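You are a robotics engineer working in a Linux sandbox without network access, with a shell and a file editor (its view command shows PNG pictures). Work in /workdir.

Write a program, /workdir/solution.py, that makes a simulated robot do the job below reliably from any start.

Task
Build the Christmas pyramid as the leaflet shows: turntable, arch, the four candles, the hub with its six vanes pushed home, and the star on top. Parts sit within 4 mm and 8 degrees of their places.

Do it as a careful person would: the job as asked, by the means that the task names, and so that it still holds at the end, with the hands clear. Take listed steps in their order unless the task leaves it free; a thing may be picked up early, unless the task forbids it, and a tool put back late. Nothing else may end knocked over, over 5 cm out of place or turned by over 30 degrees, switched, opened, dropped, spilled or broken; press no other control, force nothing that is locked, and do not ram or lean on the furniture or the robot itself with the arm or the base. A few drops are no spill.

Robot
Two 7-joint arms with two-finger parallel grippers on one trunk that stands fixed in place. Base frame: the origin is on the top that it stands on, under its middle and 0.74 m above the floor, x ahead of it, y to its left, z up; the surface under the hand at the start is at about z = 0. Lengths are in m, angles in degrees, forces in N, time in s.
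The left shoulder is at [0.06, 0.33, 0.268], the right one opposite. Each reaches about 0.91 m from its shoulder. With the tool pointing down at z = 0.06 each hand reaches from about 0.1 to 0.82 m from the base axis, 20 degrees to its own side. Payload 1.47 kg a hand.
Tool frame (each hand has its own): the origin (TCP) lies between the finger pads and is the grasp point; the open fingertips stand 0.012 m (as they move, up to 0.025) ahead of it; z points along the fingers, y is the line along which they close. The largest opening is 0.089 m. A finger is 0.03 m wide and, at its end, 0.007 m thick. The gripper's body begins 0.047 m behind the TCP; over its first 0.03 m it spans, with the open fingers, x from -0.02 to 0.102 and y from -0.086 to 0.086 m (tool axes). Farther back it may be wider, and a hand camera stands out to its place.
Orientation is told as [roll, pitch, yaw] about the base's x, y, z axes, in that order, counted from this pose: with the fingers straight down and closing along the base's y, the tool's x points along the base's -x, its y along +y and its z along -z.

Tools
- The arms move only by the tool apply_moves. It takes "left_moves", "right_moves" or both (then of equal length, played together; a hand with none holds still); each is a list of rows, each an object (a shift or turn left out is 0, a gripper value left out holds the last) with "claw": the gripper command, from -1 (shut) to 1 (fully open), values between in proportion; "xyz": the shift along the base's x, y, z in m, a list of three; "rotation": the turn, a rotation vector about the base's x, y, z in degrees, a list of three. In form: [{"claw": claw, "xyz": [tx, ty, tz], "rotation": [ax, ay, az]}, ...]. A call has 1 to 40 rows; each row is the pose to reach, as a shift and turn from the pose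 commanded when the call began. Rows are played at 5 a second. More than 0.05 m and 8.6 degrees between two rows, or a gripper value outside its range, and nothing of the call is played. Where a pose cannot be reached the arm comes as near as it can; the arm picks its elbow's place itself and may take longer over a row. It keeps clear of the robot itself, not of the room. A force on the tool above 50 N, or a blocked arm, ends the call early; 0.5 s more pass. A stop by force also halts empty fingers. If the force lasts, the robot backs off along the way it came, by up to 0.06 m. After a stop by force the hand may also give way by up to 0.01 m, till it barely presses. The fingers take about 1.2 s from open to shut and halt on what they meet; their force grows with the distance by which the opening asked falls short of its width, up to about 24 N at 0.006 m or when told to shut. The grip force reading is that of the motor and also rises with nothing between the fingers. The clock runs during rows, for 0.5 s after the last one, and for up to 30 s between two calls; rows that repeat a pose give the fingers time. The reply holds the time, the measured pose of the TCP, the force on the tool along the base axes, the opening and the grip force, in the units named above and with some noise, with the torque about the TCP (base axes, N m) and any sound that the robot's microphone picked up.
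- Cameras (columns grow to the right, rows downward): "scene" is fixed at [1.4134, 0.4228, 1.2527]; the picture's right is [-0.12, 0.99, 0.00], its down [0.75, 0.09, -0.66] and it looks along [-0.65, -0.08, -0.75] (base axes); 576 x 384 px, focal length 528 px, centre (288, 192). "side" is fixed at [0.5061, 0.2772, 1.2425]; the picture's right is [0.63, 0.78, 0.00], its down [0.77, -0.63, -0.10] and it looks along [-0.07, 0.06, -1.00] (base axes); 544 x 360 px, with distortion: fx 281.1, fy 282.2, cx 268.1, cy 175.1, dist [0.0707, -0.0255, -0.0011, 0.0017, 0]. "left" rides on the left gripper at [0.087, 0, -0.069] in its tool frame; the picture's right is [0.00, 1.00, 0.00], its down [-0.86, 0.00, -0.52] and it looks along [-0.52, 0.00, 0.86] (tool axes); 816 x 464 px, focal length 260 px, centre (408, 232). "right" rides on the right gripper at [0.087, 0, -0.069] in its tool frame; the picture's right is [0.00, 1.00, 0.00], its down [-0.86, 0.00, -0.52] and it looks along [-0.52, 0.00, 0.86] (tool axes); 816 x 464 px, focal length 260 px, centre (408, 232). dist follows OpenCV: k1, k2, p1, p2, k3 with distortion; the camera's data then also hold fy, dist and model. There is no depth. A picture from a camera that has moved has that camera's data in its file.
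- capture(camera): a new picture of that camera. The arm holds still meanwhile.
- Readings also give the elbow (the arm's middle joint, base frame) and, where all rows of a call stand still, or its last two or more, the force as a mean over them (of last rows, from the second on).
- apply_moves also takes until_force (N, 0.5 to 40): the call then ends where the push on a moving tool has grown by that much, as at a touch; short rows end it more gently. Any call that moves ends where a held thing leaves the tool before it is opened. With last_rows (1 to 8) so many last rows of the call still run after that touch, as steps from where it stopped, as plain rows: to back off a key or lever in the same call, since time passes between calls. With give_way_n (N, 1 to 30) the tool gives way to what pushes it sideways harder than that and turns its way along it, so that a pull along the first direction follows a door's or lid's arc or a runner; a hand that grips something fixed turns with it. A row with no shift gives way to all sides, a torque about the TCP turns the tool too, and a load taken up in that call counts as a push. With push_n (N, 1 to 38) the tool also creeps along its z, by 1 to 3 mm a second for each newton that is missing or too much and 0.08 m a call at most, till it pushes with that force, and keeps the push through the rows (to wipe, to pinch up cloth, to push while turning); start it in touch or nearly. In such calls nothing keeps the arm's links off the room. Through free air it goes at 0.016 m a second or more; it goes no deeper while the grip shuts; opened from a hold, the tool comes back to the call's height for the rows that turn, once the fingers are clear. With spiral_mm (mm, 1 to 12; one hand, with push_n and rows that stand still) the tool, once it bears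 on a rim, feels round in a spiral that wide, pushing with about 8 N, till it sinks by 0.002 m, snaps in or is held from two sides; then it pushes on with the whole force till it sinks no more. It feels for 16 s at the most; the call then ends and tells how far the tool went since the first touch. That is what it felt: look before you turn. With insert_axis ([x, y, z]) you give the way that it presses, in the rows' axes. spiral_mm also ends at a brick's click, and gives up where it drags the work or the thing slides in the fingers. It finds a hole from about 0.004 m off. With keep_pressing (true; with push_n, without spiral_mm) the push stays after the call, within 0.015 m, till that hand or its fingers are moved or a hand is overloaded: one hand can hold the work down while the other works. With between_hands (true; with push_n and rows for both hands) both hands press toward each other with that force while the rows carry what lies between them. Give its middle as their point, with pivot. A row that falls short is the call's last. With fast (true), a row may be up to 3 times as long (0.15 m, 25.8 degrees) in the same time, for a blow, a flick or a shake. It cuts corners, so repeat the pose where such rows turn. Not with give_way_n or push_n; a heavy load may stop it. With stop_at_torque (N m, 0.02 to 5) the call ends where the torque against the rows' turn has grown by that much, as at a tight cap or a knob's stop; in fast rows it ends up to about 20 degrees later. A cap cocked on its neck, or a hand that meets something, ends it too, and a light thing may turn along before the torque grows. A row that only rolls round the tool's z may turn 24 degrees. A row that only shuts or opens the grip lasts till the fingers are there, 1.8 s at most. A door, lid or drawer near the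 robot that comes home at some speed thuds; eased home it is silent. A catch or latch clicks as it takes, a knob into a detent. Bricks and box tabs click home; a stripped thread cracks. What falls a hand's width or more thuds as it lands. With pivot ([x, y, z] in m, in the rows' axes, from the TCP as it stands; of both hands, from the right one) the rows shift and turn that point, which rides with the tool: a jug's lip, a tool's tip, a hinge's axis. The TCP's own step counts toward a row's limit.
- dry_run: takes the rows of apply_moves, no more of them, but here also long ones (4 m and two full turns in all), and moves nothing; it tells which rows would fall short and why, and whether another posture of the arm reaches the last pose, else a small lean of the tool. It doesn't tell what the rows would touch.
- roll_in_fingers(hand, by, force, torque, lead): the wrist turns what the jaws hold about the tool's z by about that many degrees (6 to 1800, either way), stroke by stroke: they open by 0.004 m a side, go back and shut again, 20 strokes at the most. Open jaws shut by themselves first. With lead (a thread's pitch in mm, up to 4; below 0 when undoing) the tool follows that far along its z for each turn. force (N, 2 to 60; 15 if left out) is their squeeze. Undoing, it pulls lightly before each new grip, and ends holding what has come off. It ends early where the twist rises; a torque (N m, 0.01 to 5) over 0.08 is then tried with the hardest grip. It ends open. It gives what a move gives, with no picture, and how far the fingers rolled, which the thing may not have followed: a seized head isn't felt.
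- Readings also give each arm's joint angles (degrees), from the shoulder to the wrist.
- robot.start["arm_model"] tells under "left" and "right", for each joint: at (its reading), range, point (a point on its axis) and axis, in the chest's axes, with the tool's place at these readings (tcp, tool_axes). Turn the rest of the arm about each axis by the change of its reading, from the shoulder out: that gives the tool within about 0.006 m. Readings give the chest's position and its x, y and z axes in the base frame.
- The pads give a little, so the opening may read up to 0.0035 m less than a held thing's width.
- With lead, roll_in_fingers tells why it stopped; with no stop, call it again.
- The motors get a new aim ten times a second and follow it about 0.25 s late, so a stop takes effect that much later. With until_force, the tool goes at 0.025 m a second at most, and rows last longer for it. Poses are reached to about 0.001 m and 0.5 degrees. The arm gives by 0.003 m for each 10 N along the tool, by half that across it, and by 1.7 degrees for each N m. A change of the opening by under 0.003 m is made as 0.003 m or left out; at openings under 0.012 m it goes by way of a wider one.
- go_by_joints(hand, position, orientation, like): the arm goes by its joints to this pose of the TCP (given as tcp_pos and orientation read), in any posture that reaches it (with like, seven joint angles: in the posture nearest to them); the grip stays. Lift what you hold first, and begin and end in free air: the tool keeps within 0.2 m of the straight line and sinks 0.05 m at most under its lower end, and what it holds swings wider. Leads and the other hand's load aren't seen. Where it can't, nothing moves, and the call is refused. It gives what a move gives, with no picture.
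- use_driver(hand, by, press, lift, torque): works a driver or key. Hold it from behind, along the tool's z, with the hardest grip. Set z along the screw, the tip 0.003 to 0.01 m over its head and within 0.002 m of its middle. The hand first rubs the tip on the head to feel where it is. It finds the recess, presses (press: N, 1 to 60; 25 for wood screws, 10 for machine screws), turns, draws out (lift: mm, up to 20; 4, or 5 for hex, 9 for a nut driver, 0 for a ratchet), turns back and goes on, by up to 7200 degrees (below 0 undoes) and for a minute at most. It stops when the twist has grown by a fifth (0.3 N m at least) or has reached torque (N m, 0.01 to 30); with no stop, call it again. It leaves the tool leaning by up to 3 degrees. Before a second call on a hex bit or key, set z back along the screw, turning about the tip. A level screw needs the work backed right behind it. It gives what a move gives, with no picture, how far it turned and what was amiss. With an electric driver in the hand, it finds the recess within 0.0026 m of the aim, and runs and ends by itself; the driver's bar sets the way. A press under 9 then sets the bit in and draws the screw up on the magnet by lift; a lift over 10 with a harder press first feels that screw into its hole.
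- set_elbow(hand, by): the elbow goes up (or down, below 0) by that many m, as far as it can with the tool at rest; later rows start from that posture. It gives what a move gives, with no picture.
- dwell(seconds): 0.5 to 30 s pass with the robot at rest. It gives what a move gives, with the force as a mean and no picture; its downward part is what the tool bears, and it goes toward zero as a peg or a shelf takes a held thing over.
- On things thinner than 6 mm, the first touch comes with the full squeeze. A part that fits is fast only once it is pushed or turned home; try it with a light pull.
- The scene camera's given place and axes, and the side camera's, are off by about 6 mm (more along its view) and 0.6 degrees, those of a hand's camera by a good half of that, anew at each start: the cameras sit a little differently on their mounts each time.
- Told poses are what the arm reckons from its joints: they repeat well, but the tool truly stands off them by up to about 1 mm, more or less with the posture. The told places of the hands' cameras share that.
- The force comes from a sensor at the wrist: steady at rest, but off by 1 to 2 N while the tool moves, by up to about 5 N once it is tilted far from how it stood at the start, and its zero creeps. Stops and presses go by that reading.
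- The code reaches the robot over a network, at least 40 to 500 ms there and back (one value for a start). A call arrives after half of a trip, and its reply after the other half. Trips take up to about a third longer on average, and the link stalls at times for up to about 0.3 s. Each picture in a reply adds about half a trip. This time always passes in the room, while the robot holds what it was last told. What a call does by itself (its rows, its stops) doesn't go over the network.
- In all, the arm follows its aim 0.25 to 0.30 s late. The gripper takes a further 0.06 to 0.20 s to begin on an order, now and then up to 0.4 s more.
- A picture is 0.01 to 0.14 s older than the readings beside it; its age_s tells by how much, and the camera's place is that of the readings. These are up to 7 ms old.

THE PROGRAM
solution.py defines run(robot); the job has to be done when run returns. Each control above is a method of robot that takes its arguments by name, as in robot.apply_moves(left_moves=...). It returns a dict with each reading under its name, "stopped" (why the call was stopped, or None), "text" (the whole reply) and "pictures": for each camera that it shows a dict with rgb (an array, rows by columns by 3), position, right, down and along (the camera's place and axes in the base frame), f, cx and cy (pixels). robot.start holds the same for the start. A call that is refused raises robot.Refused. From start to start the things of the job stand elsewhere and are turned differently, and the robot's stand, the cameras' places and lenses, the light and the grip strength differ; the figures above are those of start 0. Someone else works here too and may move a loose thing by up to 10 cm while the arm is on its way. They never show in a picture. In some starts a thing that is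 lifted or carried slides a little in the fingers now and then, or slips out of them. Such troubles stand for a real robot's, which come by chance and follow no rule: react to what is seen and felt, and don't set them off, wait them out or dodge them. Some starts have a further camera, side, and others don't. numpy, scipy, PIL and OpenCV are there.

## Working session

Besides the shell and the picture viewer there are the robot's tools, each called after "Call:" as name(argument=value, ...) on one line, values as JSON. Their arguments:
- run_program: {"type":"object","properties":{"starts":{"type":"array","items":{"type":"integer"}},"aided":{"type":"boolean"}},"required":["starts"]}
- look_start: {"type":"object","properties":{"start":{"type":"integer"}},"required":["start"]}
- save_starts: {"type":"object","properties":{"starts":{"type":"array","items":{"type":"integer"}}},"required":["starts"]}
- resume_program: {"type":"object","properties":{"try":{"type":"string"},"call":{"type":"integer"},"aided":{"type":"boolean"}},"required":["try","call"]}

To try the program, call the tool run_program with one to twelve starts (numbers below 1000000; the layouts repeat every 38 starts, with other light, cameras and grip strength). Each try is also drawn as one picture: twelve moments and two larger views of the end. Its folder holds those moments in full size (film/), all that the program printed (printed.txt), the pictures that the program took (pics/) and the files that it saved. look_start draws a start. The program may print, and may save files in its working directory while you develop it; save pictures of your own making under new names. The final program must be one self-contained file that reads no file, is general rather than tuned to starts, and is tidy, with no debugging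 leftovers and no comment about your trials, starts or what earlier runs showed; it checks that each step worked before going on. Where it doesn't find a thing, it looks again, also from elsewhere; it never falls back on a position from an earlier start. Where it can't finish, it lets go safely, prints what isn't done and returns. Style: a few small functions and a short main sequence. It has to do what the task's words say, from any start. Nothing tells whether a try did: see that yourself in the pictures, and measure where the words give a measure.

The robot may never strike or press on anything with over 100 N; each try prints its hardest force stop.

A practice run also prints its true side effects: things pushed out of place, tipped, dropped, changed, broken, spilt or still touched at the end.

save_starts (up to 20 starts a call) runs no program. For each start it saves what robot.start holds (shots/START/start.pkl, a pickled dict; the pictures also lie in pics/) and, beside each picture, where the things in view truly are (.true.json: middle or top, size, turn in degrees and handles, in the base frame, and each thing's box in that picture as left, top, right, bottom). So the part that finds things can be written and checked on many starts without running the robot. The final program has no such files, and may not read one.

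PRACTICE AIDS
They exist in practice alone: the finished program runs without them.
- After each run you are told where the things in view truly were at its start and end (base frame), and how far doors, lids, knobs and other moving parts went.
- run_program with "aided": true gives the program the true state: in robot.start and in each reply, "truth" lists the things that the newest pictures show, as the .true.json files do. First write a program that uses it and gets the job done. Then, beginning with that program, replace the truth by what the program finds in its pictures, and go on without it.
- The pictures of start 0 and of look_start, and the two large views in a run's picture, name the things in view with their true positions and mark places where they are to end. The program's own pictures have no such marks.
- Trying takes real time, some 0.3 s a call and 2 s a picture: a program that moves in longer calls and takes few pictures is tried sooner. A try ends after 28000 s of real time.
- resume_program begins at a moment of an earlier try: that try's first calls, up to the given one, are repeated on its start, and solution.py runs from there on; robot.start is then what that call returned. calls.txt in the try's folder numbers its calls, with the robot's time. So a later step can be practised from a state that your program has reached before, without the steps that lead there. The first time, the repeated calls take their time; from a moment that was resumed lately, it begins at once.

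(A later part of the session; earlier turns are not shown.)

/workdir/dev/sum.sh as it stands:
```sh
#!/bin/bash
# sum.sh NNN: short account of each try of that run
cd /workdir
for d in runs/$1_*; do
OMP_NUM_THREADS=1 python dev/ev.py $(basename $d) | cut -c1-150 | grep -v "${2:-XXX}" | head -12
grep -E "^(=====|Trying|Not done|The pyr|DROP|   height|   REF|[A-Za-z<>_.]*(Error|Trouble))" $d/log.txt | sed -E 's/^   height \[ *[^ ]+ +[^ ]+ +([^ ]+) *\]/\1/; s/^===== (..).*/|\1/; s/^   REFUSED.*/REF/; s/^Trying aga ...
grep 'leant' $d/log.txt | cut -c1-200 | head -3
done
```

Call:
run_program(starts=[418,420,439,440,441,442,446,448,449,450,451,452], aided=true)

```text
start 418: the program ran to its end; ended at 824 s after 422 calls; force stops 0; side effects: none; picture: runs/040_start418/film.png
truly, at the start (base frame, m): pyramid turntable middle [0.151, 0.069, 0.11], turned -40.0 degrees; pyramid arch middle [0.134, 0.191, 0.094], turned 48.0 degrees; pyramid hub middle [0.272, 0.009, 0.019], turned 10.0 degrees; pyramid star middle [0.114, -0.109, 0.026], turned 44.0 degrees; pyramid vane middle [0.65, 0.277, 0.055], turned -40.0 degrees; pyramid vane middle [0.689, 0.323, 0.055], turned -40.0 degrees; pyramid vane middle [0.727, 0.369, 0.055], turned -40.0 degrees; pyramid vane middle [0.612, 0.309, 0.055], turned -40.0 degrees; pyramid vane middle [0.65, 0.355, 0.055], turned -40.0 degrees; pyramid vane middle [0.689, 0.401, 0.055], turned -40.0 degrees; pyramid candle middle [0.504, 0.378, 0.049], turned 45.0 degrees; pyramid candle middle [0.533, 0.408, 0.049], turned 45.0 degrees; pyramid candle middle [0.563, 0.438, 0.049], turned 45.0 degrees; pyramid candle middle [0.592, 0.468, 0.049], turned 45.0 degrees; leaflet middle [0.539, 0.702, 0.133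], turned 55.0 degrees; candle block middle [0.548, 0.423, 0.012], turned 45.0 degrees
truly, at the end (base frame, m): pyramid turntable middle [0.399, 0.237, 0.12], turned -44.0 degrees; pyramid arch middle [0.399, 0.236, 0.102], turned 45.0 degrees; pyramid hub middle [0.4, 0.237, 0.217], turned 3.0 degrees; pyramid star middle [0.4, 0.237, 0.25], turned 122.0 degrees; pyramid vane middle [0.426, 0.287, 0.212], turned 62.0 degrees; pyramid vane middle [0.369, 0.284, 0.212], turned 122.0 degrees; pyramid vane middle [0.343, 0.235, 0.212], turned -178.0 degrees; pyramid vane middle [0.373, 0.187, 0.212], turned -118.0 degrees; pyramid vane middle [0.43, 0.189, 0.212], turned -58.0 degrees; pyramid vane middle [0.456, 0.239, 0.212], turned 2.0 degrees; pyramid candle middle [0.48, 0.237, 0.057], turned 105.0 degrees; pyramid candle middle [0.4, 0.156, 0.057], turned -15.0 degrees; pyramid candle middle [0.399, 0.318, 0.057], turned 165.0 degrees; pyramid candle middle [0.318, 0.237, 0.057], turned 45.0 degrees; leaflet middle [0.539, 0.702, 0.133], turned 55.0 degrees

start 420: the program ran to its end; ended at 807 s after 433 calls; force stops 0; side effects: none; picture: runs/040_start420/film.png
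truly, at the start (base frame, m): pyramid turntable middle [0.554, 0.129, 0.098], turned -54.0 degrees; pyramid arch middle [0.141, 0.098, 0.094], turned 53.0 degrees; pyramid hub middle [0.412, 0.026, 0.019], turned 29.0 degrees; pyramid star middle [0.236, -0.185, 0.026], turned 44.0 degrees; pyramid vane middle [0.679, 0.304, 0.055], turned -19.0 degrees; pyramid vane middle [0.699, 0.361, 0.055], turned -19.0 degrees; pyramid vane middle [0.719, 0.417, 0.055], turned -19.0 degrees; pyramid vane middle [0.632, 0.321, 0.055], turned -19.0 degrees; pyramid vane middle [0.652, 0.377, 0.055], turned -19.0 degrees; pyramid vane middle [0.672, 0.434, 0.055], turned -19.0 degrees; pyramid candle middle [0.496, 0.397, 0.049], turned 45.0 degrees; pyramid candle middle [0.526, 0.427, 0.049], turned 45.0 degrees; pyramid candle middle [0.555, 0.456, 0.049], turned 45.0 degrees; pyramid candle middle [0.585, 0.486, 0.049], turned 45.0 degrees; pyramid base middle [0.4, 0.237, 0.019], turned 45.0 degrees; candle block middle [0.54, 0.442, 0.012], turned 45.0 degrees
truly, at the end (base frame, m): pyramid turntable middle [0.399, 0.237, 0.12], turned -41.0 degrees; pyramid arch middle [0.399, 0.237, 0.102], turned 45.0 degrees; pyramid hub middle [0.399, 0.237, 0.217], turned 57.0 degrees; pyramid star middle [0.399, 0.236, 0.25], turned 117.0 degrees; pyramid vane middle [0.455, 0.233, 0.212], turned -4.0 degrees; pyramid vane middle [0.424, 0.186, 0.212], turned -64.0 degrees; pyramid vane middle [0.368, 0.19, 0.212], turned -124.0 degrees; pyramid vane middle [0.343, 0.24, 0.212], turned 176.0 degrees; pyramid vane middle [0.374, 0.287, 0.212], turned 116.0 degrees; pyramid vane middle [0.43, 0.283, 0.212], turned 56.0 degrees; pyramid candle middle [0.318, 0.237, 0.057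], turned 75.0 degrees; pyramid candle middle [0.399, 0.318, 0.057], turned 165.0 degrees; pyramid candle middle [0.399, 0.156, 0.057], turned -13.0 degrees; pyramid candle middle [0.48, 0.236, 0.057], turned -45.0 degrees; leaflet middle [0.54, 0.681, 0.133], turned 53.0 degrees; candle block middle [0.541, 0.442, 0.012], turned 45.0 degrees

start 439: the program ran to its end; ended at 782 s after 418 calls; force stops 0; side effects: none; picture: runs/040_start439/film.png
truly, at the start (base frame, m): pyramid turntable middle [0.221, 0.109, 0.11], turned -142.0 degrees; pyramid arch middle [0.155, 0.175, 0.094], turned 15.0 degrees; pyramid hub middle [0.332, 0.0, 0.019], turned 14.0 degrees; pyramid star middle [0.238, -0.073, 0.026], turned 117.0 degrees; pyramid vane middle [0.685, 0.296, 0.055], turned -31.0 degrees; pyramid vane middle [0.717, 0.347, 0.055], turned -31.0 degrees; pyramid vane middle [0.748, 0.399, 0.055], turned -31.0 degrees; pyramid vane middle [0.643, 0.322, 0.055], turned -31.0 degrees; pyramid vane middle [0.674, 0.373, 0.055], turned -31.0 degrees; pyramid vane middle [0.705, 0.425, 0.055], turned -31.0 degrees; pyramid candle middle [0.435, 0.414, 0.049], turned 70.0 degrees; pyramid candle middle [0.45, 0.454, 0.049], turned 70.0 degrees; pyramid candle middle [0.465, 0.493, 0.049], turned 70.0 degrees; pyramid candle middle [0.479, 0.532, 0.049], turned 70.0 degrees; leaflet middle [0.283, 0.652, 0.133], turned 38.0 degrees; pyramid base middle [0.4, 0.237, 0.019], turned 45.0 degrees
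truly, at the end (base frame, m): pyramid turntable middle [0.4, 0.236, 0.12], turned -134.0 degrees; pyramid arch middle [0.399, 0.236, 0.102], turned 45.0 degrees; pyramid hub middle [0.4, 0.237, 0.217], turned -38.0 degrees; pyramid star middle [0.4, 0.236, 0.25], turned 141.0 degrees; pyramid vane middle [0.408, 0.292, 0.212], turned 81.0 degrees; pyramid vane middle [0.356, 0.272, 0.212], turned 141.0 degrees; pyramid vane middle [0.347, 0.216, 0.212], turned -159.0 degrees; pyramid vane middle [0.391, 0.181, 0.212], turned -99.0 degrees; pyramid vane middle [0.444, 0.202, 0.212], turned -39.0 degrees; pyramid vane middle [0.452, 0.257, 0.212], turned 21.0 degrees; pyramid candle middle [0.481, 0.237, 0.057], turned 135.0 degrees; pyramid candle middle [0.4, 0.156, 0.057], turned -15.0 degrees; pyramid candle middle [0.4, 0.318, 0.057], turned 165.0 degrees; pyramid candle middle [0.318, 0.237, 0.057], turned 45.0 degrees; leaflet middle [0.283, 0.652, 0.133], turned 38.0 degrees; candle block middle [0.457, 0.473, 0.012], turned 69.0 degrees

start 440: the program ran to its end; ended at 890 s after 438 calls; force stops 0; side effects: none; picture: runs/040_start440/film.png
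truly, at the start (base frame, m): pyramid turntable middle [0.105, 0.16, 0.098], turned 28.0 degrees; pyramid arch middle [0.156, 0.063, 0.094], turned 54.0 degrees; pyramid hub middle [0.416, 0.014, 0.019], turned 37.0 degrees; pyramid star middle [0.274, -0.169, 0.026], turned 101.0 degrees; pyramid vane middle [0.617, 0.332, 0.055], turned -54.0 degrees; pyramid vane middle [0.666, 0.368, 0.055], turned -54.0 degrees; pyramid vane middle [0.714, 0.403, 0.055], turned -54.0 degrees; pyramid vane middle [0.588, 0.373, 0.055], turned -54.0 degrees; pyramid vane middle [0.636, 0.408, 0.055], turned -54.0 degrees; pyramid vane middle [0.685, 0.443, 0.055], turned -54.0 degrees; pyramid candle middle [0.449, 0.391, 0.049], turned 35.0 degrees; pyramid candle middle [0.484, 0.414, 0.049], turned 35.0 degrees; pyramid candle middle [0.518, 0.438, 0.049], turned 35.0 degrees; pyramid candle middle [0.553, 0.462, 0.049], turned 35.0 degrees; leaflet middle [0.426, 0.635, 0.133], turned 46.0 degrees; pyramid base middle [0.4, 0.237, 0.019], turned 45.0 degrees
truly, at the end (base frame, m): pyramid turntable middle [0.4, 0.236, 0.12], turned 76.0 degrees; pyramid arch middle [0.399, 0.236, 0.102], turned 45.0 degrees; pyramid hub middle [0.399, 0.236, 0.217], turned 10.0 degrees; pyramid star middle [0.4, 0.236, 0.25], turned -171.0 degrees; pyramid vane middle [0.419, 0.289, 0.212], turned 69.0 degrees; pyramid vane middle [0.364, 0.28, 0.212], turned 129.0 degrees; pyramid vane middle [0.343, 0.227, 0.212], turned -171.0 degrees; pyramid vane middle [0.379, 0.183, 0.212], turned -111.0 degrees; pyramid vane middle [0.435, 0.193, 0.212], turned -51.0 degrees; pyramid vane middle [0.456, 0.245, 0.212], turned 9.0 degrees; pyramid candle middle [0.318, 0.237, 0.057], turned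 45.0 degrees; pyramid candle middle [0.399, 0.318, 0.057], turned 165.0 degrees; pyramid candle middle [0.399, 0.156, 0.057], turned -14.0 degrees; pyramid candle middle [0.481, 0.237, 0.057], turned 105.0 degrees; leaflet middle [0.426, 0.635, 0.133], turned 46.0 degrees; candle block middle [0.501, 0.426, 0.012], turned 34.0 degrees

start 441: the program ran to its end; ended at 837 s after 440 calls; force stops 0; side effects: none; picture: runs/040_start441/film.png
truly, at the start (base frame, m): pyramid turntable middle [0.123, 0.19, 0.098], turned 59.0 degrees; pyramid arch middle [0.141, 0.071, 0.094], turned 45.0 degrees; pyramid hub middle [0.392, -0.016, 0.019], turned 22.0 degrees; pyramid star middle [0.29, 0.005, 0.026], turned -144.0 degrees; pyramid vane middle [0.612, 0.213, 0.055], turned -54.0 degrees; pyramid vane middle [0.66, 0.248, 0.055], turned -54.0 degrees; pyramid vane middle [0.708, 0.284, 0.055], turned -54.0 degrees; pyramid vane middle [0.582, 0.253, 0.055], turned -54.0 degrees; pyramid vane middle [0.631, 0.288, 0.055], turned -54.0 degrees; pyramid vane middle [0.679, 0.324, 0.055], turned -54.0 degrees; pyramid candle middle [0.528, 0.379, 0.049], turned 44.0 degrees; pyramid candle middle [0.558, 0.409, 0.049], turned 44.0 degrees; pyramid candle middle [0.588, 0.438, 0.049], turned 44.0 degrees; pyramid candle middle [0.618, 0.468, 0.049], turned 44.0 degrees; leaflet middle [0.367, 0.516, 0.133], turned 46.0 degrees; pyramid base middle [0.364, 0.202, 0.019], turned 45.0 degrees
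truly, at the end (base frame, m): pyramid turntable middle [0.364, 0.201, 0.12], turned 138.0 degrees; pyramid arch middle [0.364, 0.201, 0.102], turned 45.0 degrees; pyramid hub middle [0.364, 0.201, 0.217], turned 3.0 degrees; pyramid star middle [0.364, 0.201, 0.25], turned -118.0 degrees; pyramid vane middle [0.42, 0.203, 0.212], turned 2.0 degrees; pyramid vane middle [0.394, 0.153, 0.212], turned -58.0 degrees; pyramid vane middle [0.338, 0.151, 0.212], turned -118.0 degrees; pyramid vane middle [0.308, 0.199, 0.212], turned -178.0 degrees; pyramid vane middle [0.334, 0.249, 0.212], turned 122.0 degrees; pyramid vane middle [0.391, 0.251, 0.212], turned 62.0 degrees; pyramid candle middle [0.283, 0.202, 0.057], turned 45.0 degrees; pyramid candle middle [0.364, 0.283, 0.057], turned 165.0 degrees; pyramid candle middle [0.445, 0.202, 0.057], turned -15.0 degrees; pyramid candle middle [0.364, 0.12, 0.057], turned -15.0 degrees; leaflet middle [0.367, 0.516, 0.133], turned 46.0 degrees

start 442: the program ran to its end; ended at 875 s after 455 calls; force stops 0; side effects: none; picture: runs/040_start442/film.png
truly, at the start (base frame, m): pyramid turntable middle [0.116, 0.175, 0.098], turned 52.0 degrees; pyramid arch middle [0.235, 0.109, 0.094], turned 43.0 degrees; pyramid hub middle [0.363, -0.049, 0.019], turned 33.0 degrees; pyramid star middle [0.057, 0.07, 0.026], turned 91.0 degrees; pyramid vane middle [0.65, 0.28, 0.055], turned -43.0 degrees; pyramid vane middle [0.691, 0.323, 0.055], turned -43.0 degrees; pyramid vane middle [0.732, 0.367, 0.055], turned -43.0 degrees; pyramid vane middle [0.614, 0.314, 0.055], turned -43.0 degrees; pyramid vane middle [0.655, 0.358, 0.055], turned -43.0 degrees; pyramid vane middle [0.696, 0.401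, 0.055], turned -43.0 degrees; pyramid candle middle [0.471, 0.373, 0.049], turned 67.0 degrees; pyramid candle middle [0.487, 0.411, 0.049], turned 67.0 degrees; pyramid candle middle [0.504, 0.45, 0.049], turned 67.0 degrees; pyramid candle middle [0.52, 0.489, 0.049], turned 67.0 degrees; leaflet middle [0.409, 0.723, 0.133], turned 35.0 degrees; candle block middle [0.496, 0.431, 0.012], turned 67.0 degrees
truly, at the end (base frame, m): pyramid turntable middle [0.399, 0.237, 0.12], turned 135.0 degrees; pyramid arch middle [0.399, 0.236, 0.102], turned 45.0 degrees; pyramid hub middle [0.399, 0.236, 0.217], turned 20.0 degrees; pyramid star middle [0.399, 0.236, 0.25], turned 20.0 degrees; pyramid vane middle [0.41, 0.292, 0.212], turned 79.0 degrees; pyramid vane middle [0.357, 0.273, 0.212], turned 139.0 degrees; pyramid vane middle [0.346, 0.217, 0.212], turned -161.0 degrees; pyramid vane middle [0.389, 0.181, 0.212], turned -101.0 degrees; pyramid vane middle [0.443, 0.199, 0.212], turned -41.0 degrees; pyramid vane middle [0.452, 0.255, 0.212], turned 19.0 degrees; pyramid candle middle [0.399, 0.156, 0.057], turned 75.0 degrees; pyramid candle middle [0.48, 0.237, 0.057], turned -15.0 degrees; pyramid candle middle [0.399, 0.318, 0.057], turned 165.0 degrees; pyramid candle middle [0.318, 0.237, 0.057], turned 15.0 degrees; leaflet middle [0.409, 0.723, 0.133], turned 35.0 degrees; candle block middle [0.496, 0.431, 0.012], turned 67.0 degrees

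start 446: the program ran to its end; ended at 829 s after 421 calls; force stops 0; side effects: none; picture: runs/040_start446/film.png
truly, at the start (base frame, m): pyramid turntable middle [0.289, -0.118, 0.098], turned 140.0 degrees; pyramid arch middle [0.133, 0.198, 0.094], turned 47.0 degrees; pyramid hub middle [0.259, 0.081, 0.019], turned 56.0 degrees; pyramid star middle [0.509, 0.137, 0.026], turned 55.0 degrees; pyramid vane middle [0.592, 0.284, 0.055], turned -67.0 degrees; pyramid vane middle [0.647, 0.307, 0.055], turned -67.0 degrees; pyramid vane middle [0.702, 0.331, 0.055], turned -67.0 degrees; pyramid vane middle [0.572, 0.33, 0.055], turned -67.0 degrees; pyramid vane middle [0.628, 0.353, 0.055], turned -67.0 degrees; pyramid vane middle [0.683, 0.377, 0.055], turned -67.0 degrees; pyramid candle middle [0.445, 0.446, 0.049], turned 35.0 degrees; pyramid candle middle [0.479, 0.47, 0.049], turned 35.0 degrees; pyramid candle middle [0.514, 0.494, 0.049], turned 35.0 degrees; pyramid candle middle [0.548, 0.518, 0.049], turned 35.0 degrees; leaflet middle [0.357, 0.606, 0.133], turned 37.0 degrees; candle block middle [0.496, 0.482, 0.012], turned 35.0 degrees
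truly, at the end (base frame, m): pyramid turntable middle [0.399, 0.237, 0.12], turned 107.0 degrees; pyramid arch middle [0.399, 0.237, 0.102], turned 45.0 degrees; pyramid hub middle [0.399, 0.237, 0.217], turned 11.0 degrees; pyramid star middle [0.399, 0.237, 0.25], turned 71.0 degrees; pyramid vane middle [0.418, 0.29, 0.212], turned 70.0 degrees; pyramid vane middle [0.363, 0.279, 0.212], turned 130.0 degrees; pyramid vane middle [0.344, 0.226, 0.212], turned -170.0 degrees; pyramid vane middle [0.381, 0.184, 0.212], turned -110.0 degrees; pyramid vane middle [0.436, 0.194, 0.212], turned -50.0 degrees; pyramid vane middle [0.454, 0.247, 0.212], turned 10.0 degrees; pyramid candle middle [0.48, 0.237, 0.057], turned 105.0 degrees; pyramid candle middle [0.399, 0.156, 0.057], turned -14.0 degrees; pyramid candle middle [0.399, 0.318, 0.057], turned 135.0 degrees; pyramid candle middle [0.318, 0.237, 0.057], turned 46.0 degrees; leaflet middle [0.357, 0.606, 0.133], turned 37.0 degrees; candle block middle [0.496, 0.482, 0.012], turned 35.0 degrees

start 448: the program ran to its end; ended at 843 s after 454 calls; force stops 0; side effects: none; picture: runs/040_start448/film.png
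truly, at the start (base frame, m): pyramid turntable middle [0.268, 0.103, 0.11], turned 32.0 degrees; pyramid arch middle [0.152, 0.125, 0.094], turned 32.0 degrees; pyramid hub middle [0.372, 0.049, 0.019], turned 52.0 degrees; pyramid star middle [0.284, -0.058, 0.026], turned 45.0 degrees; pyramid vane middle [0.699, 0.266, 0.055], turned -37.0 degrees; pyramid vane middle [0.735, 0.314, 0.055], turned -37.0 degrees; pyramid vane middle [0.772, 0.361, 0.055], turned -37.0 degrees; pyramid vane middle [0.659, 0.296, 0.055], turned -37.0 degrees; pyramid vane middle [0.695, 0.344, 0.055], turned -37.0 degrees; pyramid vane middle [0.732, 0.392, 0.055], turned -37.0 degrees; pyramid candle middle [0.503, 0.425, 0.049], turned 58.0 degrees; pyramid candle middle [0.525, 0.461, 0.049], turned 58.0 degrees; pyramid candle middle [0.547, 0.497, 0.049], turned 58.0 degrees; pyramid candle middle [0.569, 0.532, 0.049], turned 58.0 degrees; leaflet middle [0.394, 0.702, 0.133], turned 57.0 degrees; candle block middle [0.536, 0.479, 0.012], turned 58.0 degrees
truly, at the end (base frame, m): pyramid turntable middle [0.4, 0.237, 0.12], turned 46.0 degrees; pyramid arch middle [0.399, 0.236, 0.102], turned 45.0 degrees; pyramid hub middle [0.399, 0.237, 0.217], turned 22.0 degrees; pyramid star middle [0.4, 0.236, 0.25], turned 82.0 degrees; pyramid vane middle [0.452, 0.258, 0.212], turned 21.0 degrees; pyramid vane middle [0.444, 0.201, 0.212], turned -39.0 degrees; pyramid vane middle [0.391, 0.181, 0.212], turned -99.0 degrees; pyramid vane middle [0.347, 0.216, 0.212], turned -159.0 degrees; pyramid vane middle [0.355, 0.272, 0.212], turned 141.0 degrees; pyramid vane middle [0.408, 0.292, 0.212], turned 81.0 degrees; pyramid candle middle [0.318, 0.237, 0.057], turned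 15.0 degrees; pyramid candle middle [0.399, 0.318, 0.057], turned 165.0 degrees; pyramid candle middle [0.481, 0.236, 0.057], turned -15.0 degrees; pyramid candle middle [0.399, 0.156, 0.057], turned -45.0 degrees; leaflet middle [0.394, 0.702, 0.133], turned 57.0 degrees; candle block middle [0.536, 0.479, 0.012], turned 58.0 degrees

start 449: the program ran to its end; ended at 2510 s after 1189 calls; force stops 0; side effects: none; picture: runs/040_start449/film.png
truly, at the start (base frame, m): pyramid turntable middle [0.207, -0.007, 0.11], turned 53.0 degrees; pyramid arch middle [0.188, 0.104, 0.094], turned 53.0 degrees; pyramid hub middle [0.437, 0.013, 0.019], turned 47.0 degrees; pyramid star middle [0.189, 0.322, 0.026], turned 60.0 degrees; pyramid vane middle [0.63, 0.223, 0.055], turned -52.0 degrees; pyramid vane middle [0.678, 0.26, 0.055], turned -52.0 degrees; pyramid vane middle [0.725, 0.297, 0.055], turned -52.0 degrees; pyramid vane middle [0.6, 0.263, 0.055], turned -52.0 degrees; pyramid vane middle [0.647, 0.3, 0.055], turned -52.0 degrees; pyramid vane middle [0.694, 0.337, 0.055], turned -52.0 degrees; pyramid candle middle [0.522, 0.44, 0.049], turned 63.0 degrees; pyramid candle middle [0.541, 0.477, 0.049], turned 63.0 degrees; pyramid candle middle [0.56, 0.515, 0.049], turned 63.0 degrees; pyramid candle middle [0.578, 0.553, 0.049], turned 63.0 degrees; leaflet middle [0.369, 0.578, 0.133], turned 48.0 degrees; candle block middle [0.55, 0.496, 0.012], turned 63.0 degrees
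truly, at the end (base frame, m): pyramid turntable middle [0.399, 0.235, 0.12], turned 111.0 degrees; pyramid arch middle [0.399, 0.235, 0.102], turned 45.0 degrees; pyramid hub middle [0.399, 0.236, 0.217], turned 93.0 degrees; pyramid star middle [0.189, 0.322, 0.026], turned 60.0 degrees; pyramid vane middle [0.401, 0.179, 0.212], turned -88.0 degrees; pyramid vane middle [0.449, 0.209, 0.212], turned -28.0 degrees; pyramid vane middle [0.447, 0.266, 0.212], turned 32.0 degrees; pyramid vane middle [0.397, 0.292, 0.212], turned 92.0 degrees; pyramid vane middle [0.349, 0.203, 0.212], turned -146.0 degrees; pyramid vane middle [0.349, 0.262, 0.212], turned 152.0 degrees; pyramid candle middle [0.318, 0.235, 0.057], turned 46.0 degrees; pyramid candle middle [0.399, 0.316, 0.057], turned 166.0 degrees; pyramid candle middle [0.4, 0.154, 0.057], turned -14.0 degrees; pyramid candle middle [0.48, 0.235, 0.057], turned -15.0 degrees; leaflet middle [0.369, 0.578, 0.133], turned 48.0 degrees; candle block middle [0.55, 0.496, 0.012], turned 63.0 degrees

start 450: the program ran to its end; ended at 843 s after 414 calls; force stops 0; side effects: none; picture: runs/040_start450/film.png
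truly, at the start (base frame, m): pyramid turntable middle [0.155, 0.223, 0.098], turned 74.0 degrees; pyramid arch middle [0.152, 0.077, 0.094], turned 45.0 degrees; pyramid hub middle [0.321, -0.033, 0.019], turned 37.0 degrees; pyramid star middle [0.267, -0.083, 0.026], turned 175.0 degrees; pyramid vane middle [0.677, 0.305, 0.055], turned -38.0 degrees; pyramid vane middle [0.714, 0.352, 0.055], turned -38.0 degrees; pyramid vane middle [0.752, 0.399, 0.055], turned -38.0 degrees; pyramid vane middle [0.638, 0.336, 0.055], turned -38.0 degrees; pyramid vane middle [0.675, 0.383, 0.055], turned -38.0 degrees; pyramid vane middle [0.712, 0.43, 0.055], turned -38.0 degrees; pyramid candle middle [0.54, 0.384, 0.049], turned 53.0 degrees; pyramid candle middle [0.565, 0.418, 0.049], turned 53.0 degrees; pyramid candle middle [0.59, 0.451, 0.049], turned 53.0 degrees; pyramid candle middle [0.615, 0.485, 0.049], turned 53.0 degrees; leaflet middle [0.489, 0.655, 0.133], turned 32.0 degrees; pyramid base middle [0.4, 0.237, 0.019], turned 45.0 degrees
truly, at the end (base frame, m): pyramid turntable middle [0.4, 0.236, 0.12], turned 169.0 degrees; pyramid arch middle [0.4, 0.236, 0.102], turned 45.0 degrees; pyramid hub middle [0.4, 0.236, 0.217], turned 7.0 degrees; pyramid star middle [0.401, 0.236, 0.249], turned -173.0 degrees; pyramid vane middle [0.423, 0.288, 0.212], turned 66.0 degrees; pyramid vane middle [0.367, 0.282, 0.212], turned 126.0 degrees; pyramid vane middle [0.344, 0.23, 0.212], turned -174.0 degrees; pyramid vane middle [0.377, 0.185, 0.212], turned -114.0 degrees; pyramid vane middle [0.433, 0.191, 0.211], turned -54.0 degrees; pyramid vane middle [0.456, 0.242, 0.211], turned 6.0 degrees; pyramid candle middle [0.319, 0.237, 0.057], turned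 15.0 degrees; pyramid candle middle [0.4, 0.318, 0.057], turned 166.0 degrees; pyramid candle middle [0.4, 0.156, 0.057], turned -12.0 degrees; pyramid candle middle [0.481, 0.237, 0.057], turned 102.0 degrees; leaflet middle [0.489, 0.655, 0.133], turned 32.0 degrees

start 451: the program ran to its end; ended at 774 s after 429 calls; force stops 0; side effects: none; picture: runs/040_start451/film.png
truly, at the start (base frame, m): pyramid turntable middle [0.099, -0.07, 0.098], turned -52.0 degrees; pyramid arch middle [0.146, 0.109, 0.094], turned 31.0 degrees; pyramid hub middle [0.448, 0.07, 0.019], turned 33.0 degrees; pyramid star middle [0.357, -0.045, 0.026], turned -150.0 degrees; pyramid vane middle [0.657, 0.299, 0.055], turned -26.0 degrees; pyramid vane middle [0.683, 0.353, 0.055], turned -26.0 degrees; pyramid vane middle [0.709, 0.408, 0.055], turned -26.0 degrees; pyramid vane middle [0.612, 0.321, 0.055], turned -26.0 degrees; pyramid vane middle [0.638, 0.375, 0.055], turned -26.0 degrees; pyramid vane middle [0.664, 0.429, 0.055], turned -26.0 degrees; pyramid candle middle [0.481, 0.449, 0.049], turned 39.0 degrees; pyramid candle middle [0.514, 0.476, 0.049], turned 39.0 degrees; pyramid candle middle [0.547, 0.502, 0.049], turned 39.0 degrees; pyramid candle middle [0.579, 0.529, 0.049], turned 39.0 degrees; leaflet middle [0.336, 0.607, 0.133], turned 47.0 degrees; candle block middle [0.53, 0.489, 0.012], turned 39.0 degrees
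truly, at the end (base frame, m): pyramid turntable middle [0.4, 0.236, 0.12], turned -162.0 degrees; pyramid arch middle [0.399, 0.236, 0.102], turned 45.0 degrees; pyramid hub middle [0.399, 0.236, 0.217], turned 20.0 degrees; pyramid star middle [0.4, 0.237, 0.25], turned -100.0 degrees; pyramid vane middle [0.409, 0.292, 0.212], turned 80.0 degrees; pyramid vane middle [0.356, 0.273, 0.212], turned 140.0 degrees; pyramid vane middle [0.346, 0.217, 0.212], turned -160.0 degrees; pyramid vane middle [0.389, 0.181, 0.212], turned -100.0 degrees; pyramid vane middle [0.442, 0.2, 0.212], turned -40.0 degrees; pyramid vane middle [0.452, 0.256, 0.212], turned 20.0 degrees; pyramid candle middle [0.318, 0.236, 0.057], turned 45.0 degrees; pyramid candle middle [0.4, 0.318, 0.057], turned 166.0 degrees; pyramid candle middle [0.4, 0.156, 0.057], turned -15.0 degrees; pyramid candle middle [0.481, 0.237, 0.057], turned -45.0 degrees; leaflet middle [0.336, 0.607, 0.133], turned 47.0 degrees; candle block middle [0.53, 0.489, 0.012], turned 39.0 degrees

start 452: the program ran to its end; ended at 981 s after 426 calls; force stops 0; side effects: none; picture: runs/040_start452/film.png
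truly, at the start (base frame, m): pyramid turntable middle [0.124, 0.188, 0.098], turned -148.0 degrees; pyramid arch middle [0.151, 0.067, 0.094], turned 49.0 degrees; pyramid hub middle [0.387, -0.033, 0.019], turned 53.0 degrees; pyramid star middle [0.596, 0.151, 0.026], turned 34.0 degrees; pyramid vane middle [0.601, 0.307, 0.055], turned -68.0 degrees; pyramid vane middle [0.657, 0.329, 0.055], turned -68.0 degrees; pyramid vane middle [0.713, 0.352, 0.055], turned -68.0 degrees; pyramid vane middle [0.583, 0.353, 0.055], turned -68.0 degrees; pyramid vane middle [0.638, 0.376, 0.055], turned -68.0 degrees; pyramid vane middle [0.694, 0.398, 0.055], turned -68.0 degrees; pyramid candle middle [0.49, 0.391, 0.049], turned 40.0 degrees; pyramid candle middle [0.522, 0.418, 0.049], turned 40.0 degrees; pyramid candle middle [0.554, 0.445, 0.049], turned 40.0 degrees; pyramid candle middle [0.587, 0.472, 0.049], turned 40.0 degrees; candle block middle [0.538, 0.432, 0.012], turned 40.0 degrees; pyramid base middle [0.4, 0.237, 0.019], turned 45.0 degrees
truly, at the end (base frame, m): pyramid turntable middle [0.399, 0.237, 0.12], turned -99.0 degrees; pyramid arch middle [0.399, 0.237, 0.102], turned 45.0 degrees; pyramid hub middle [0.4, 0.237, 0.217], turned 61.0 degrees; pyramid star middle [0.4, 0.237, 0.25], turned 60.0 degrees; pyramid vane middle [0.428, 0.286, 0.212], turned 60.0 degrees; pyramid vane middle [0.371, 0.286, 0.212], turned 120.0 degrees; pyramid vane middle [0.344, 0.237, 0.212], turned 180.0 degrees; pyramid vane middle [0.372, 0.188, 0.212], turned -120.0 degrees; pyramid vane middle [0.428, 0.188, 0.212], turned -60.0 degrees; pyramid vane middle [0.456, 0.237, 0.212], turned 0.0 degrees; pyramid candle middle [0.318, 0.238, 0.057],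 turned 15.0 degrees; pyramid candle middle [0.4, 0.318, 0.057], turned 165.0 degrees; pyramid candle middle [0.481, 0.236, 0.057], turned -15.0 degrees; pyramid candle middle [0.399, 0.156, 0.057], turned 105.0 degrees; leaflet middle [0.541, 0.69, 0.133], turned 53.0 degrees
```

```bash
cd /workdir; dev/sum.sh 040 2>&1 | cut -c1-1500
```

```text
== 040_start418
  vane radii [56.4 56.3 57.  56.8 56.6 56. ]
|tu 0.4 |ar -0.5 |ca -0.1 |ca -0.3 |ca 0.1 |ca -0.2 |hu -0.1 |va 0.6 |va 1.0 |va 0.4 |va 1.0 |va 0.7 |va REF 0.8 |st -0.0 The pyramid is built. 

   [51 417s/4.4] apply_m left t=120.7 [133.4 190.4 178.2] [0.2, 0.0, 47.3] F [0.3, -0.4, 0.7] w 45.1  the left upper arm leant on something, up to 26 N
   [52 421s/4.0] apply_m left t=122.2 [133.9 190.2 178.7] [0.3, 0.1, 47.3] F [0.3, -0.2, 1.5] w 14.0  the left upper arm leant on something, up to 36 N | 
   [53 431s/10.3] apply_m left t=126.4 [135.  190.1 260.8] [0.1, 0.1, 47.5] F [0.1, -0.1, 0.3] w 14.0  the left upper arm leant on something, up to 30 N | 
== 040_start420
  [175] hub moved [412.  26.  19.] -> [403.  29.  19.] yaw 29.0
  [176] left EMPTY at [411.5  26.4 143.3] go_by_joints t 343.9
  [226] left vane in hand [ 5.8  0.6 33. ] -> [ 1.9  0.1 38.6] tilt 134 go_by_joints tcp [398.  434.7 302.2]
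  [383] left vane in hand [ 1.1  0.3 33.4] -> [ 1.1 -0.2 38.7] tilt 115 go_by_joints tcp [465.1 428.2 286. ]
  vane radii [56.1 56.8 56.3 56.1 55.9 55.5]
|tu -0.5 |ar -0.0 |ca -0.0 |ca 0.0 |ca -0.5 |ca -0.5 |hu !hub slipped out of the fingers. |hu -0.6 |va 0.9 |va 1.0 |va 1.0 |va 1.3 |va 0.8 |va 1.4 |st -0.4 The pyramid is built. 

== 040_start439
  vane radii [55.6 56.2 57.  56.7 56.2 55.7]
|tu 0.0 |ar -0.6 |ca 0.7 |ca -0.3 |ca -0.3 |ca 11.0 -0.8 |hu -0.9 |va 0.5 |va 0.4 |va 0.4 |va 0.2 |va 0.4 |va 0.1 |st -0.5 The pyramid is built. 

== 040_start440
  [29] left turntable in hand [-2.2  0.8 76.9] -> [-1.1  0.  79.1] tilt 0 go_by_joints tcp [104.6 160.3 376.1]
  [180] left hub in hand [-0.6  0.2  7.7] -> [-0.4 -0.1 13.2] tilt 0 go_by_joints tcp [387.  240.4 335.2]
  [241] left vane in hand [-1.3  0.3 33.7] -> [-1.  -0.7 36. ] tilt 90 go_by_joints tcp [349.2 454.3 391. ]
  vane radii [56.6 56.2 56.7 56.6 56.1 57.7]
|tu -0.7 |ar -0.1 |ca 0.4 |ca -0.0 |ca 0.5 |ca -0.2 |hu -0.4 |va -0.3 |va 14.4 -0.6 |va -0.5 |va -0.0 |va -0.2 !hub did not come between the fingers. |va 0.1 |st -0.0 The pyramid is built. 

== 040_start441
  [168] left candle in hand [-0.4 -0.7 26.1] -> [ 0.7  1.1 27. ] tilt 56 go_by_joints tcp [148.6  67.1 180.4]
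  [235] left vane in hand [-0.6  0.5 32.4] -> [ 0.2 -0.2 34.4] tilt 145 apply_moves tcp [419.1 295.8 211.6]
  [260] left vane in hand [-1.4  1.1 34.5] -> [-0.9 -0.1 38.9] tilt 137 go_by_joints tcp [378.  404.9 289.3]
  [293] left vane in hand [-0.2  1.1 32.6] -> [ 0.8 -0.6 34.3] tilt 145 go_by_joints tcp [431.9 321.9 211.2]
  [324] left vane in hand [ 0.1  1.  32.8] -> [-1.5  0.1 38.3] tilt 122 go_by_joints tcp [411.6 362.2 224.3]
  [333] left vane in hand [-1.5  0.1 38.3] -> [ 0.2 -0.4 40.1] tilt 144 apply_moves tcp [409.2 283.2 212.9]
  [357] left vane in hand [-0.3  1.3 33.3] -> [ 0.  -0.1 35.1] tilt 145 go_by_joints tcp [430.2 323.1 211. ]
  [388] left vane in hand [-0.5  1.2 32.4] -> [-0.  -0.3 34.1] tilt 144 go_by_joints tcp [429.4 323.4 212. ]
  vane radii [56.  56.6 56.4 56.  56.6 56.8]
|tu !hand did not get to the turntable. |tu -0.5 |ar 0.3 |ca 11.1 11.1 -0.4 |ca 0.0 |ca -0.3 |ca -0.8 |hu -0.4 |va 0.3 |va 0.5 |va 0.1 |va 0.3 |va -0.0 |va 0.1 |st 0.0 The pyramid is built. 

   [27 298s/6.0] apply_m left t=73.8 [120.7 187.8 176.8] [0.4, -0.4, 117.5] F [0.1, 0.0, 0.1] w 44.8  the left upper arm leant on something, up to 63 N | | | stopped in row 11 (left hand): the arm was
== 040_start442
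  vane radii [57.1 56.  56.3 55.9 57.5 56.3]
|tu -0.3 |ar -0.3 |ca 0.1 |ca 0.3 |ca 0.2 |ca -0.9 |hu -0.7 |va 1.1 |va 1.6 |va 0.7 |va 0.9 |va 16.1 15.7 15.6 1.0 |va 1.3 |st REF REF REF REF REF -0.0 The pyramid is built. 

== 040_start446
  vane radii [56.3 55.3 56.1 56.  56.7 55.9]
|tu 0.0 |ar 0.0 |ca 0.2 |ca -0.1 |ca 0.6 |ca 0.1 |hu -0.2 |va 0.5 |va 0.3 |va 0.3 |va 0.3 |va 0.4 |va 0.6 |st 0.3 The pyramid is built. 

== 040_start448
  vane radii [57.  57.6 56.6 56.1 56.2 55.7]
|tu 0.0 |ar -0.2 |ca -0.7 |ca -0.7 |ca -0.6 |ca -0.7 |hu -0.9 |va 1.8 |va 2. |va 0.9 |va 1.3 |va 16.4 1.4 |va 16.5 16.3 16.5 1.3 |st -0.5 The pyramid is built. 

== 040_start449
  [38] right turntable in hand [-0.7  0.3 76.3] -> [-0.   0.5 85.5] tilt 0 apply_moves tcp [399.4 237.2 205.5]
  [188] left hub in hand [-1.  -0.6  8.4] -> [-1.2 -0.1 12. ] tilt 0 go_by_joints tcp [399.8 236.2 280. ]
  [217] left EMPTY at [693.  340.3 138.9] apply_moves t 424.5
  [657] left EMPTY at [639.7 303.6 104.3] apply_moves t 1690.4
  [695] left vane in hand [20.6  0.2 25.7] -> [23.8 -0.1 22.1] tilt 36 apply_moves tcp [417.4 341.1 206. ]
  [726] left EMPTY at [148.7 209.2 244.2] apply_moves t 1849.8
  vane radii [57.  56.8 56.6 56.  59.9 56.4]
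|tu 8.8 8.7 0.2 |ar 0.2 |ca -0.1 |ca -0.0 |ca -0.0 |ca -0.2 |hu -0.8 |va !vane slipped out of the fingers. |va !vane did not come between the fingers. |va !vane did not come between the fingers. |va 0.7 |va 0.6 |va 0.7 |va 0.3 |va 0.4 !vane is still missing. |va !vane slipped out of the fingers. |va REF REF 0.4 |st REF REF REF REF REF REF REF REF REF REF REF REF !left arm finds no way. |st REF REF REF REF REF REF REF REF REF REF REF REF !left arm finds no way. |st REF REF REF REF REF REF REF REF REF REF REF REF !left arm finds no way. |st REF REF REF REF REF REF REF REF REF REF REF REF REF !left arm finds no way. |st REF REF REF REF REF REF REF REF REF REF REF REF !left arm finds no way. |st REF REF REF REF REF REF REF REF REF REF REF REF !left arm finds no way. |st REF REF REF REF REF REF REF REF REF REF REF REF !left arm finds no way. |st REF REF REF REF REF REF REF REF REF REF REF REF !left arm finds no way. |st REF REF REF REF REF REF REF REF REF REF REF REF !left arm finds no way. |st REF REF REF REF REF REF REF REF REF REF REF REF !left arm finds no way. |st REF REF REF REF REF

   [871 4971s/11.1] go_by_j left t=2265.7 [250.  360.  208.3] [0.1, 20.0, 30.0] F [0.2, -1.8, -1.0] w 0.0 [-72 -58  44 150  29 100 159] the left wrist leant on something, up to 7 N
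== 040_start450
  [80] left candle in hand [-0.4  1.  26.6] -> [-1.1  0.  28.7] tilt 1 go_by_joints tcp [483.1 235.  132.7]
  [206] left vane in hand [ 1.1 -0.3 33.8] -> [ 1.  -1.  38.7] tilt 90 go_by_joints tcp [710.  490.4 217.7]
  [300] left vane in hand [ 1.6 -0.8 33.8] -> [ 2.  -0.8 39.5] tilt 114 go_by_joints tcp [482.4 424.2 289.5]
  vane radii [56.9 56.6 56.3 55.9 55.8 56.3]
|tu -0.4 |ar -0.1 |ca 0.6 |ca 0.2 |ca -0.5 |ca -1.1 |hu -0.4 |va 0.1 |va 0.1 |va 0.0 |va 0.1 |va 0.0 |va 0.1 |st -0.6 The pyramid is built. 

   [27 337s/6.4] apply_m left t=78.6 [153.9 220.  174.2] [0.1, -9.9, 73.5] F [0.1, 0.0, 0.1] w 44.5  the left upper arm leant on something, up to 31 N | 
   [28 340s/2.6] apply_m left t=80.4 [153.5 220.  174.7] [-0.1, -10.0, 73.6] F [0.2, -0.3, 0.9] w 6.1  the left upper arm leant on something, up to 39 N | 
   [29 348s/8.2] apply_m left t=83.6 [154.4 220.2 224.7] [-0.2, -10.1, 74.0] F [0.1, 0.1, -0.7] w 6.1  the left upper arm leant on something, up to 36 N | 
== 040_start451
  [125] left candle in hand [-2.  -0.1 26.7] -> [ 0.3  0.1 26.6] tilt 1 go_by_joints tcp [398.8 319.  131.6]
  [169] hub moved [448.  70.  19.] -> [412.  88.  20.] yaw 36.0
  [170] hub moved [412.  88.  20.] -> [400.  94.  19.] yaw 34.0
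  vane radii [56.9 56.7 56.3 55.9 56.1 56.6]
|tu 0.0 |ar 0.1 |ca 0.1 |ca 0.0 |ca 0.0 |ca -0.0 |hu !hub gone. |hu -0.6 |va 0.0 |va 0.1 |va -0.0 |va -0. |va -0.1 |va -0.0 |st 0.0 The pyramid is built. 

== 040_start452
  [143] left candle in hand [ 0.5 -0.5 25.8] -> [-1.4  0.8 25.9] tilt 0 apply_moves tcp [398.5 318.3  82.9]
  vane radii [56.4 56.9 56.  56.4 56.4 56. ]
|tu -0.5 |ar 0.0 |ca 0.0 |ca 0.1 |ca -0.4 |ca -1.4 |hu -0.8 |va 1.2 |va 0.7 |va 1.1 |va 1.2 |va 0.9 |va REF 1.3 |st -0.1 The pyramid is built. 

   [29 307s/5.4] apply_m left t=85.1 [123.  186.8 173.9] [0.2, -0.1, 121.7] F [0.1, 0.1, 0.0] w 44.4  the left upper arm leant on something, up to 21 N
   [30 310s/3.4] apply_m left t=87.0 [124.3 187.5 174. ] [0.1, -0.2, 122.0] F [0.1, 0.4, 0.1] w 6.0  the left upper arm leant on something, up to 28 N
```

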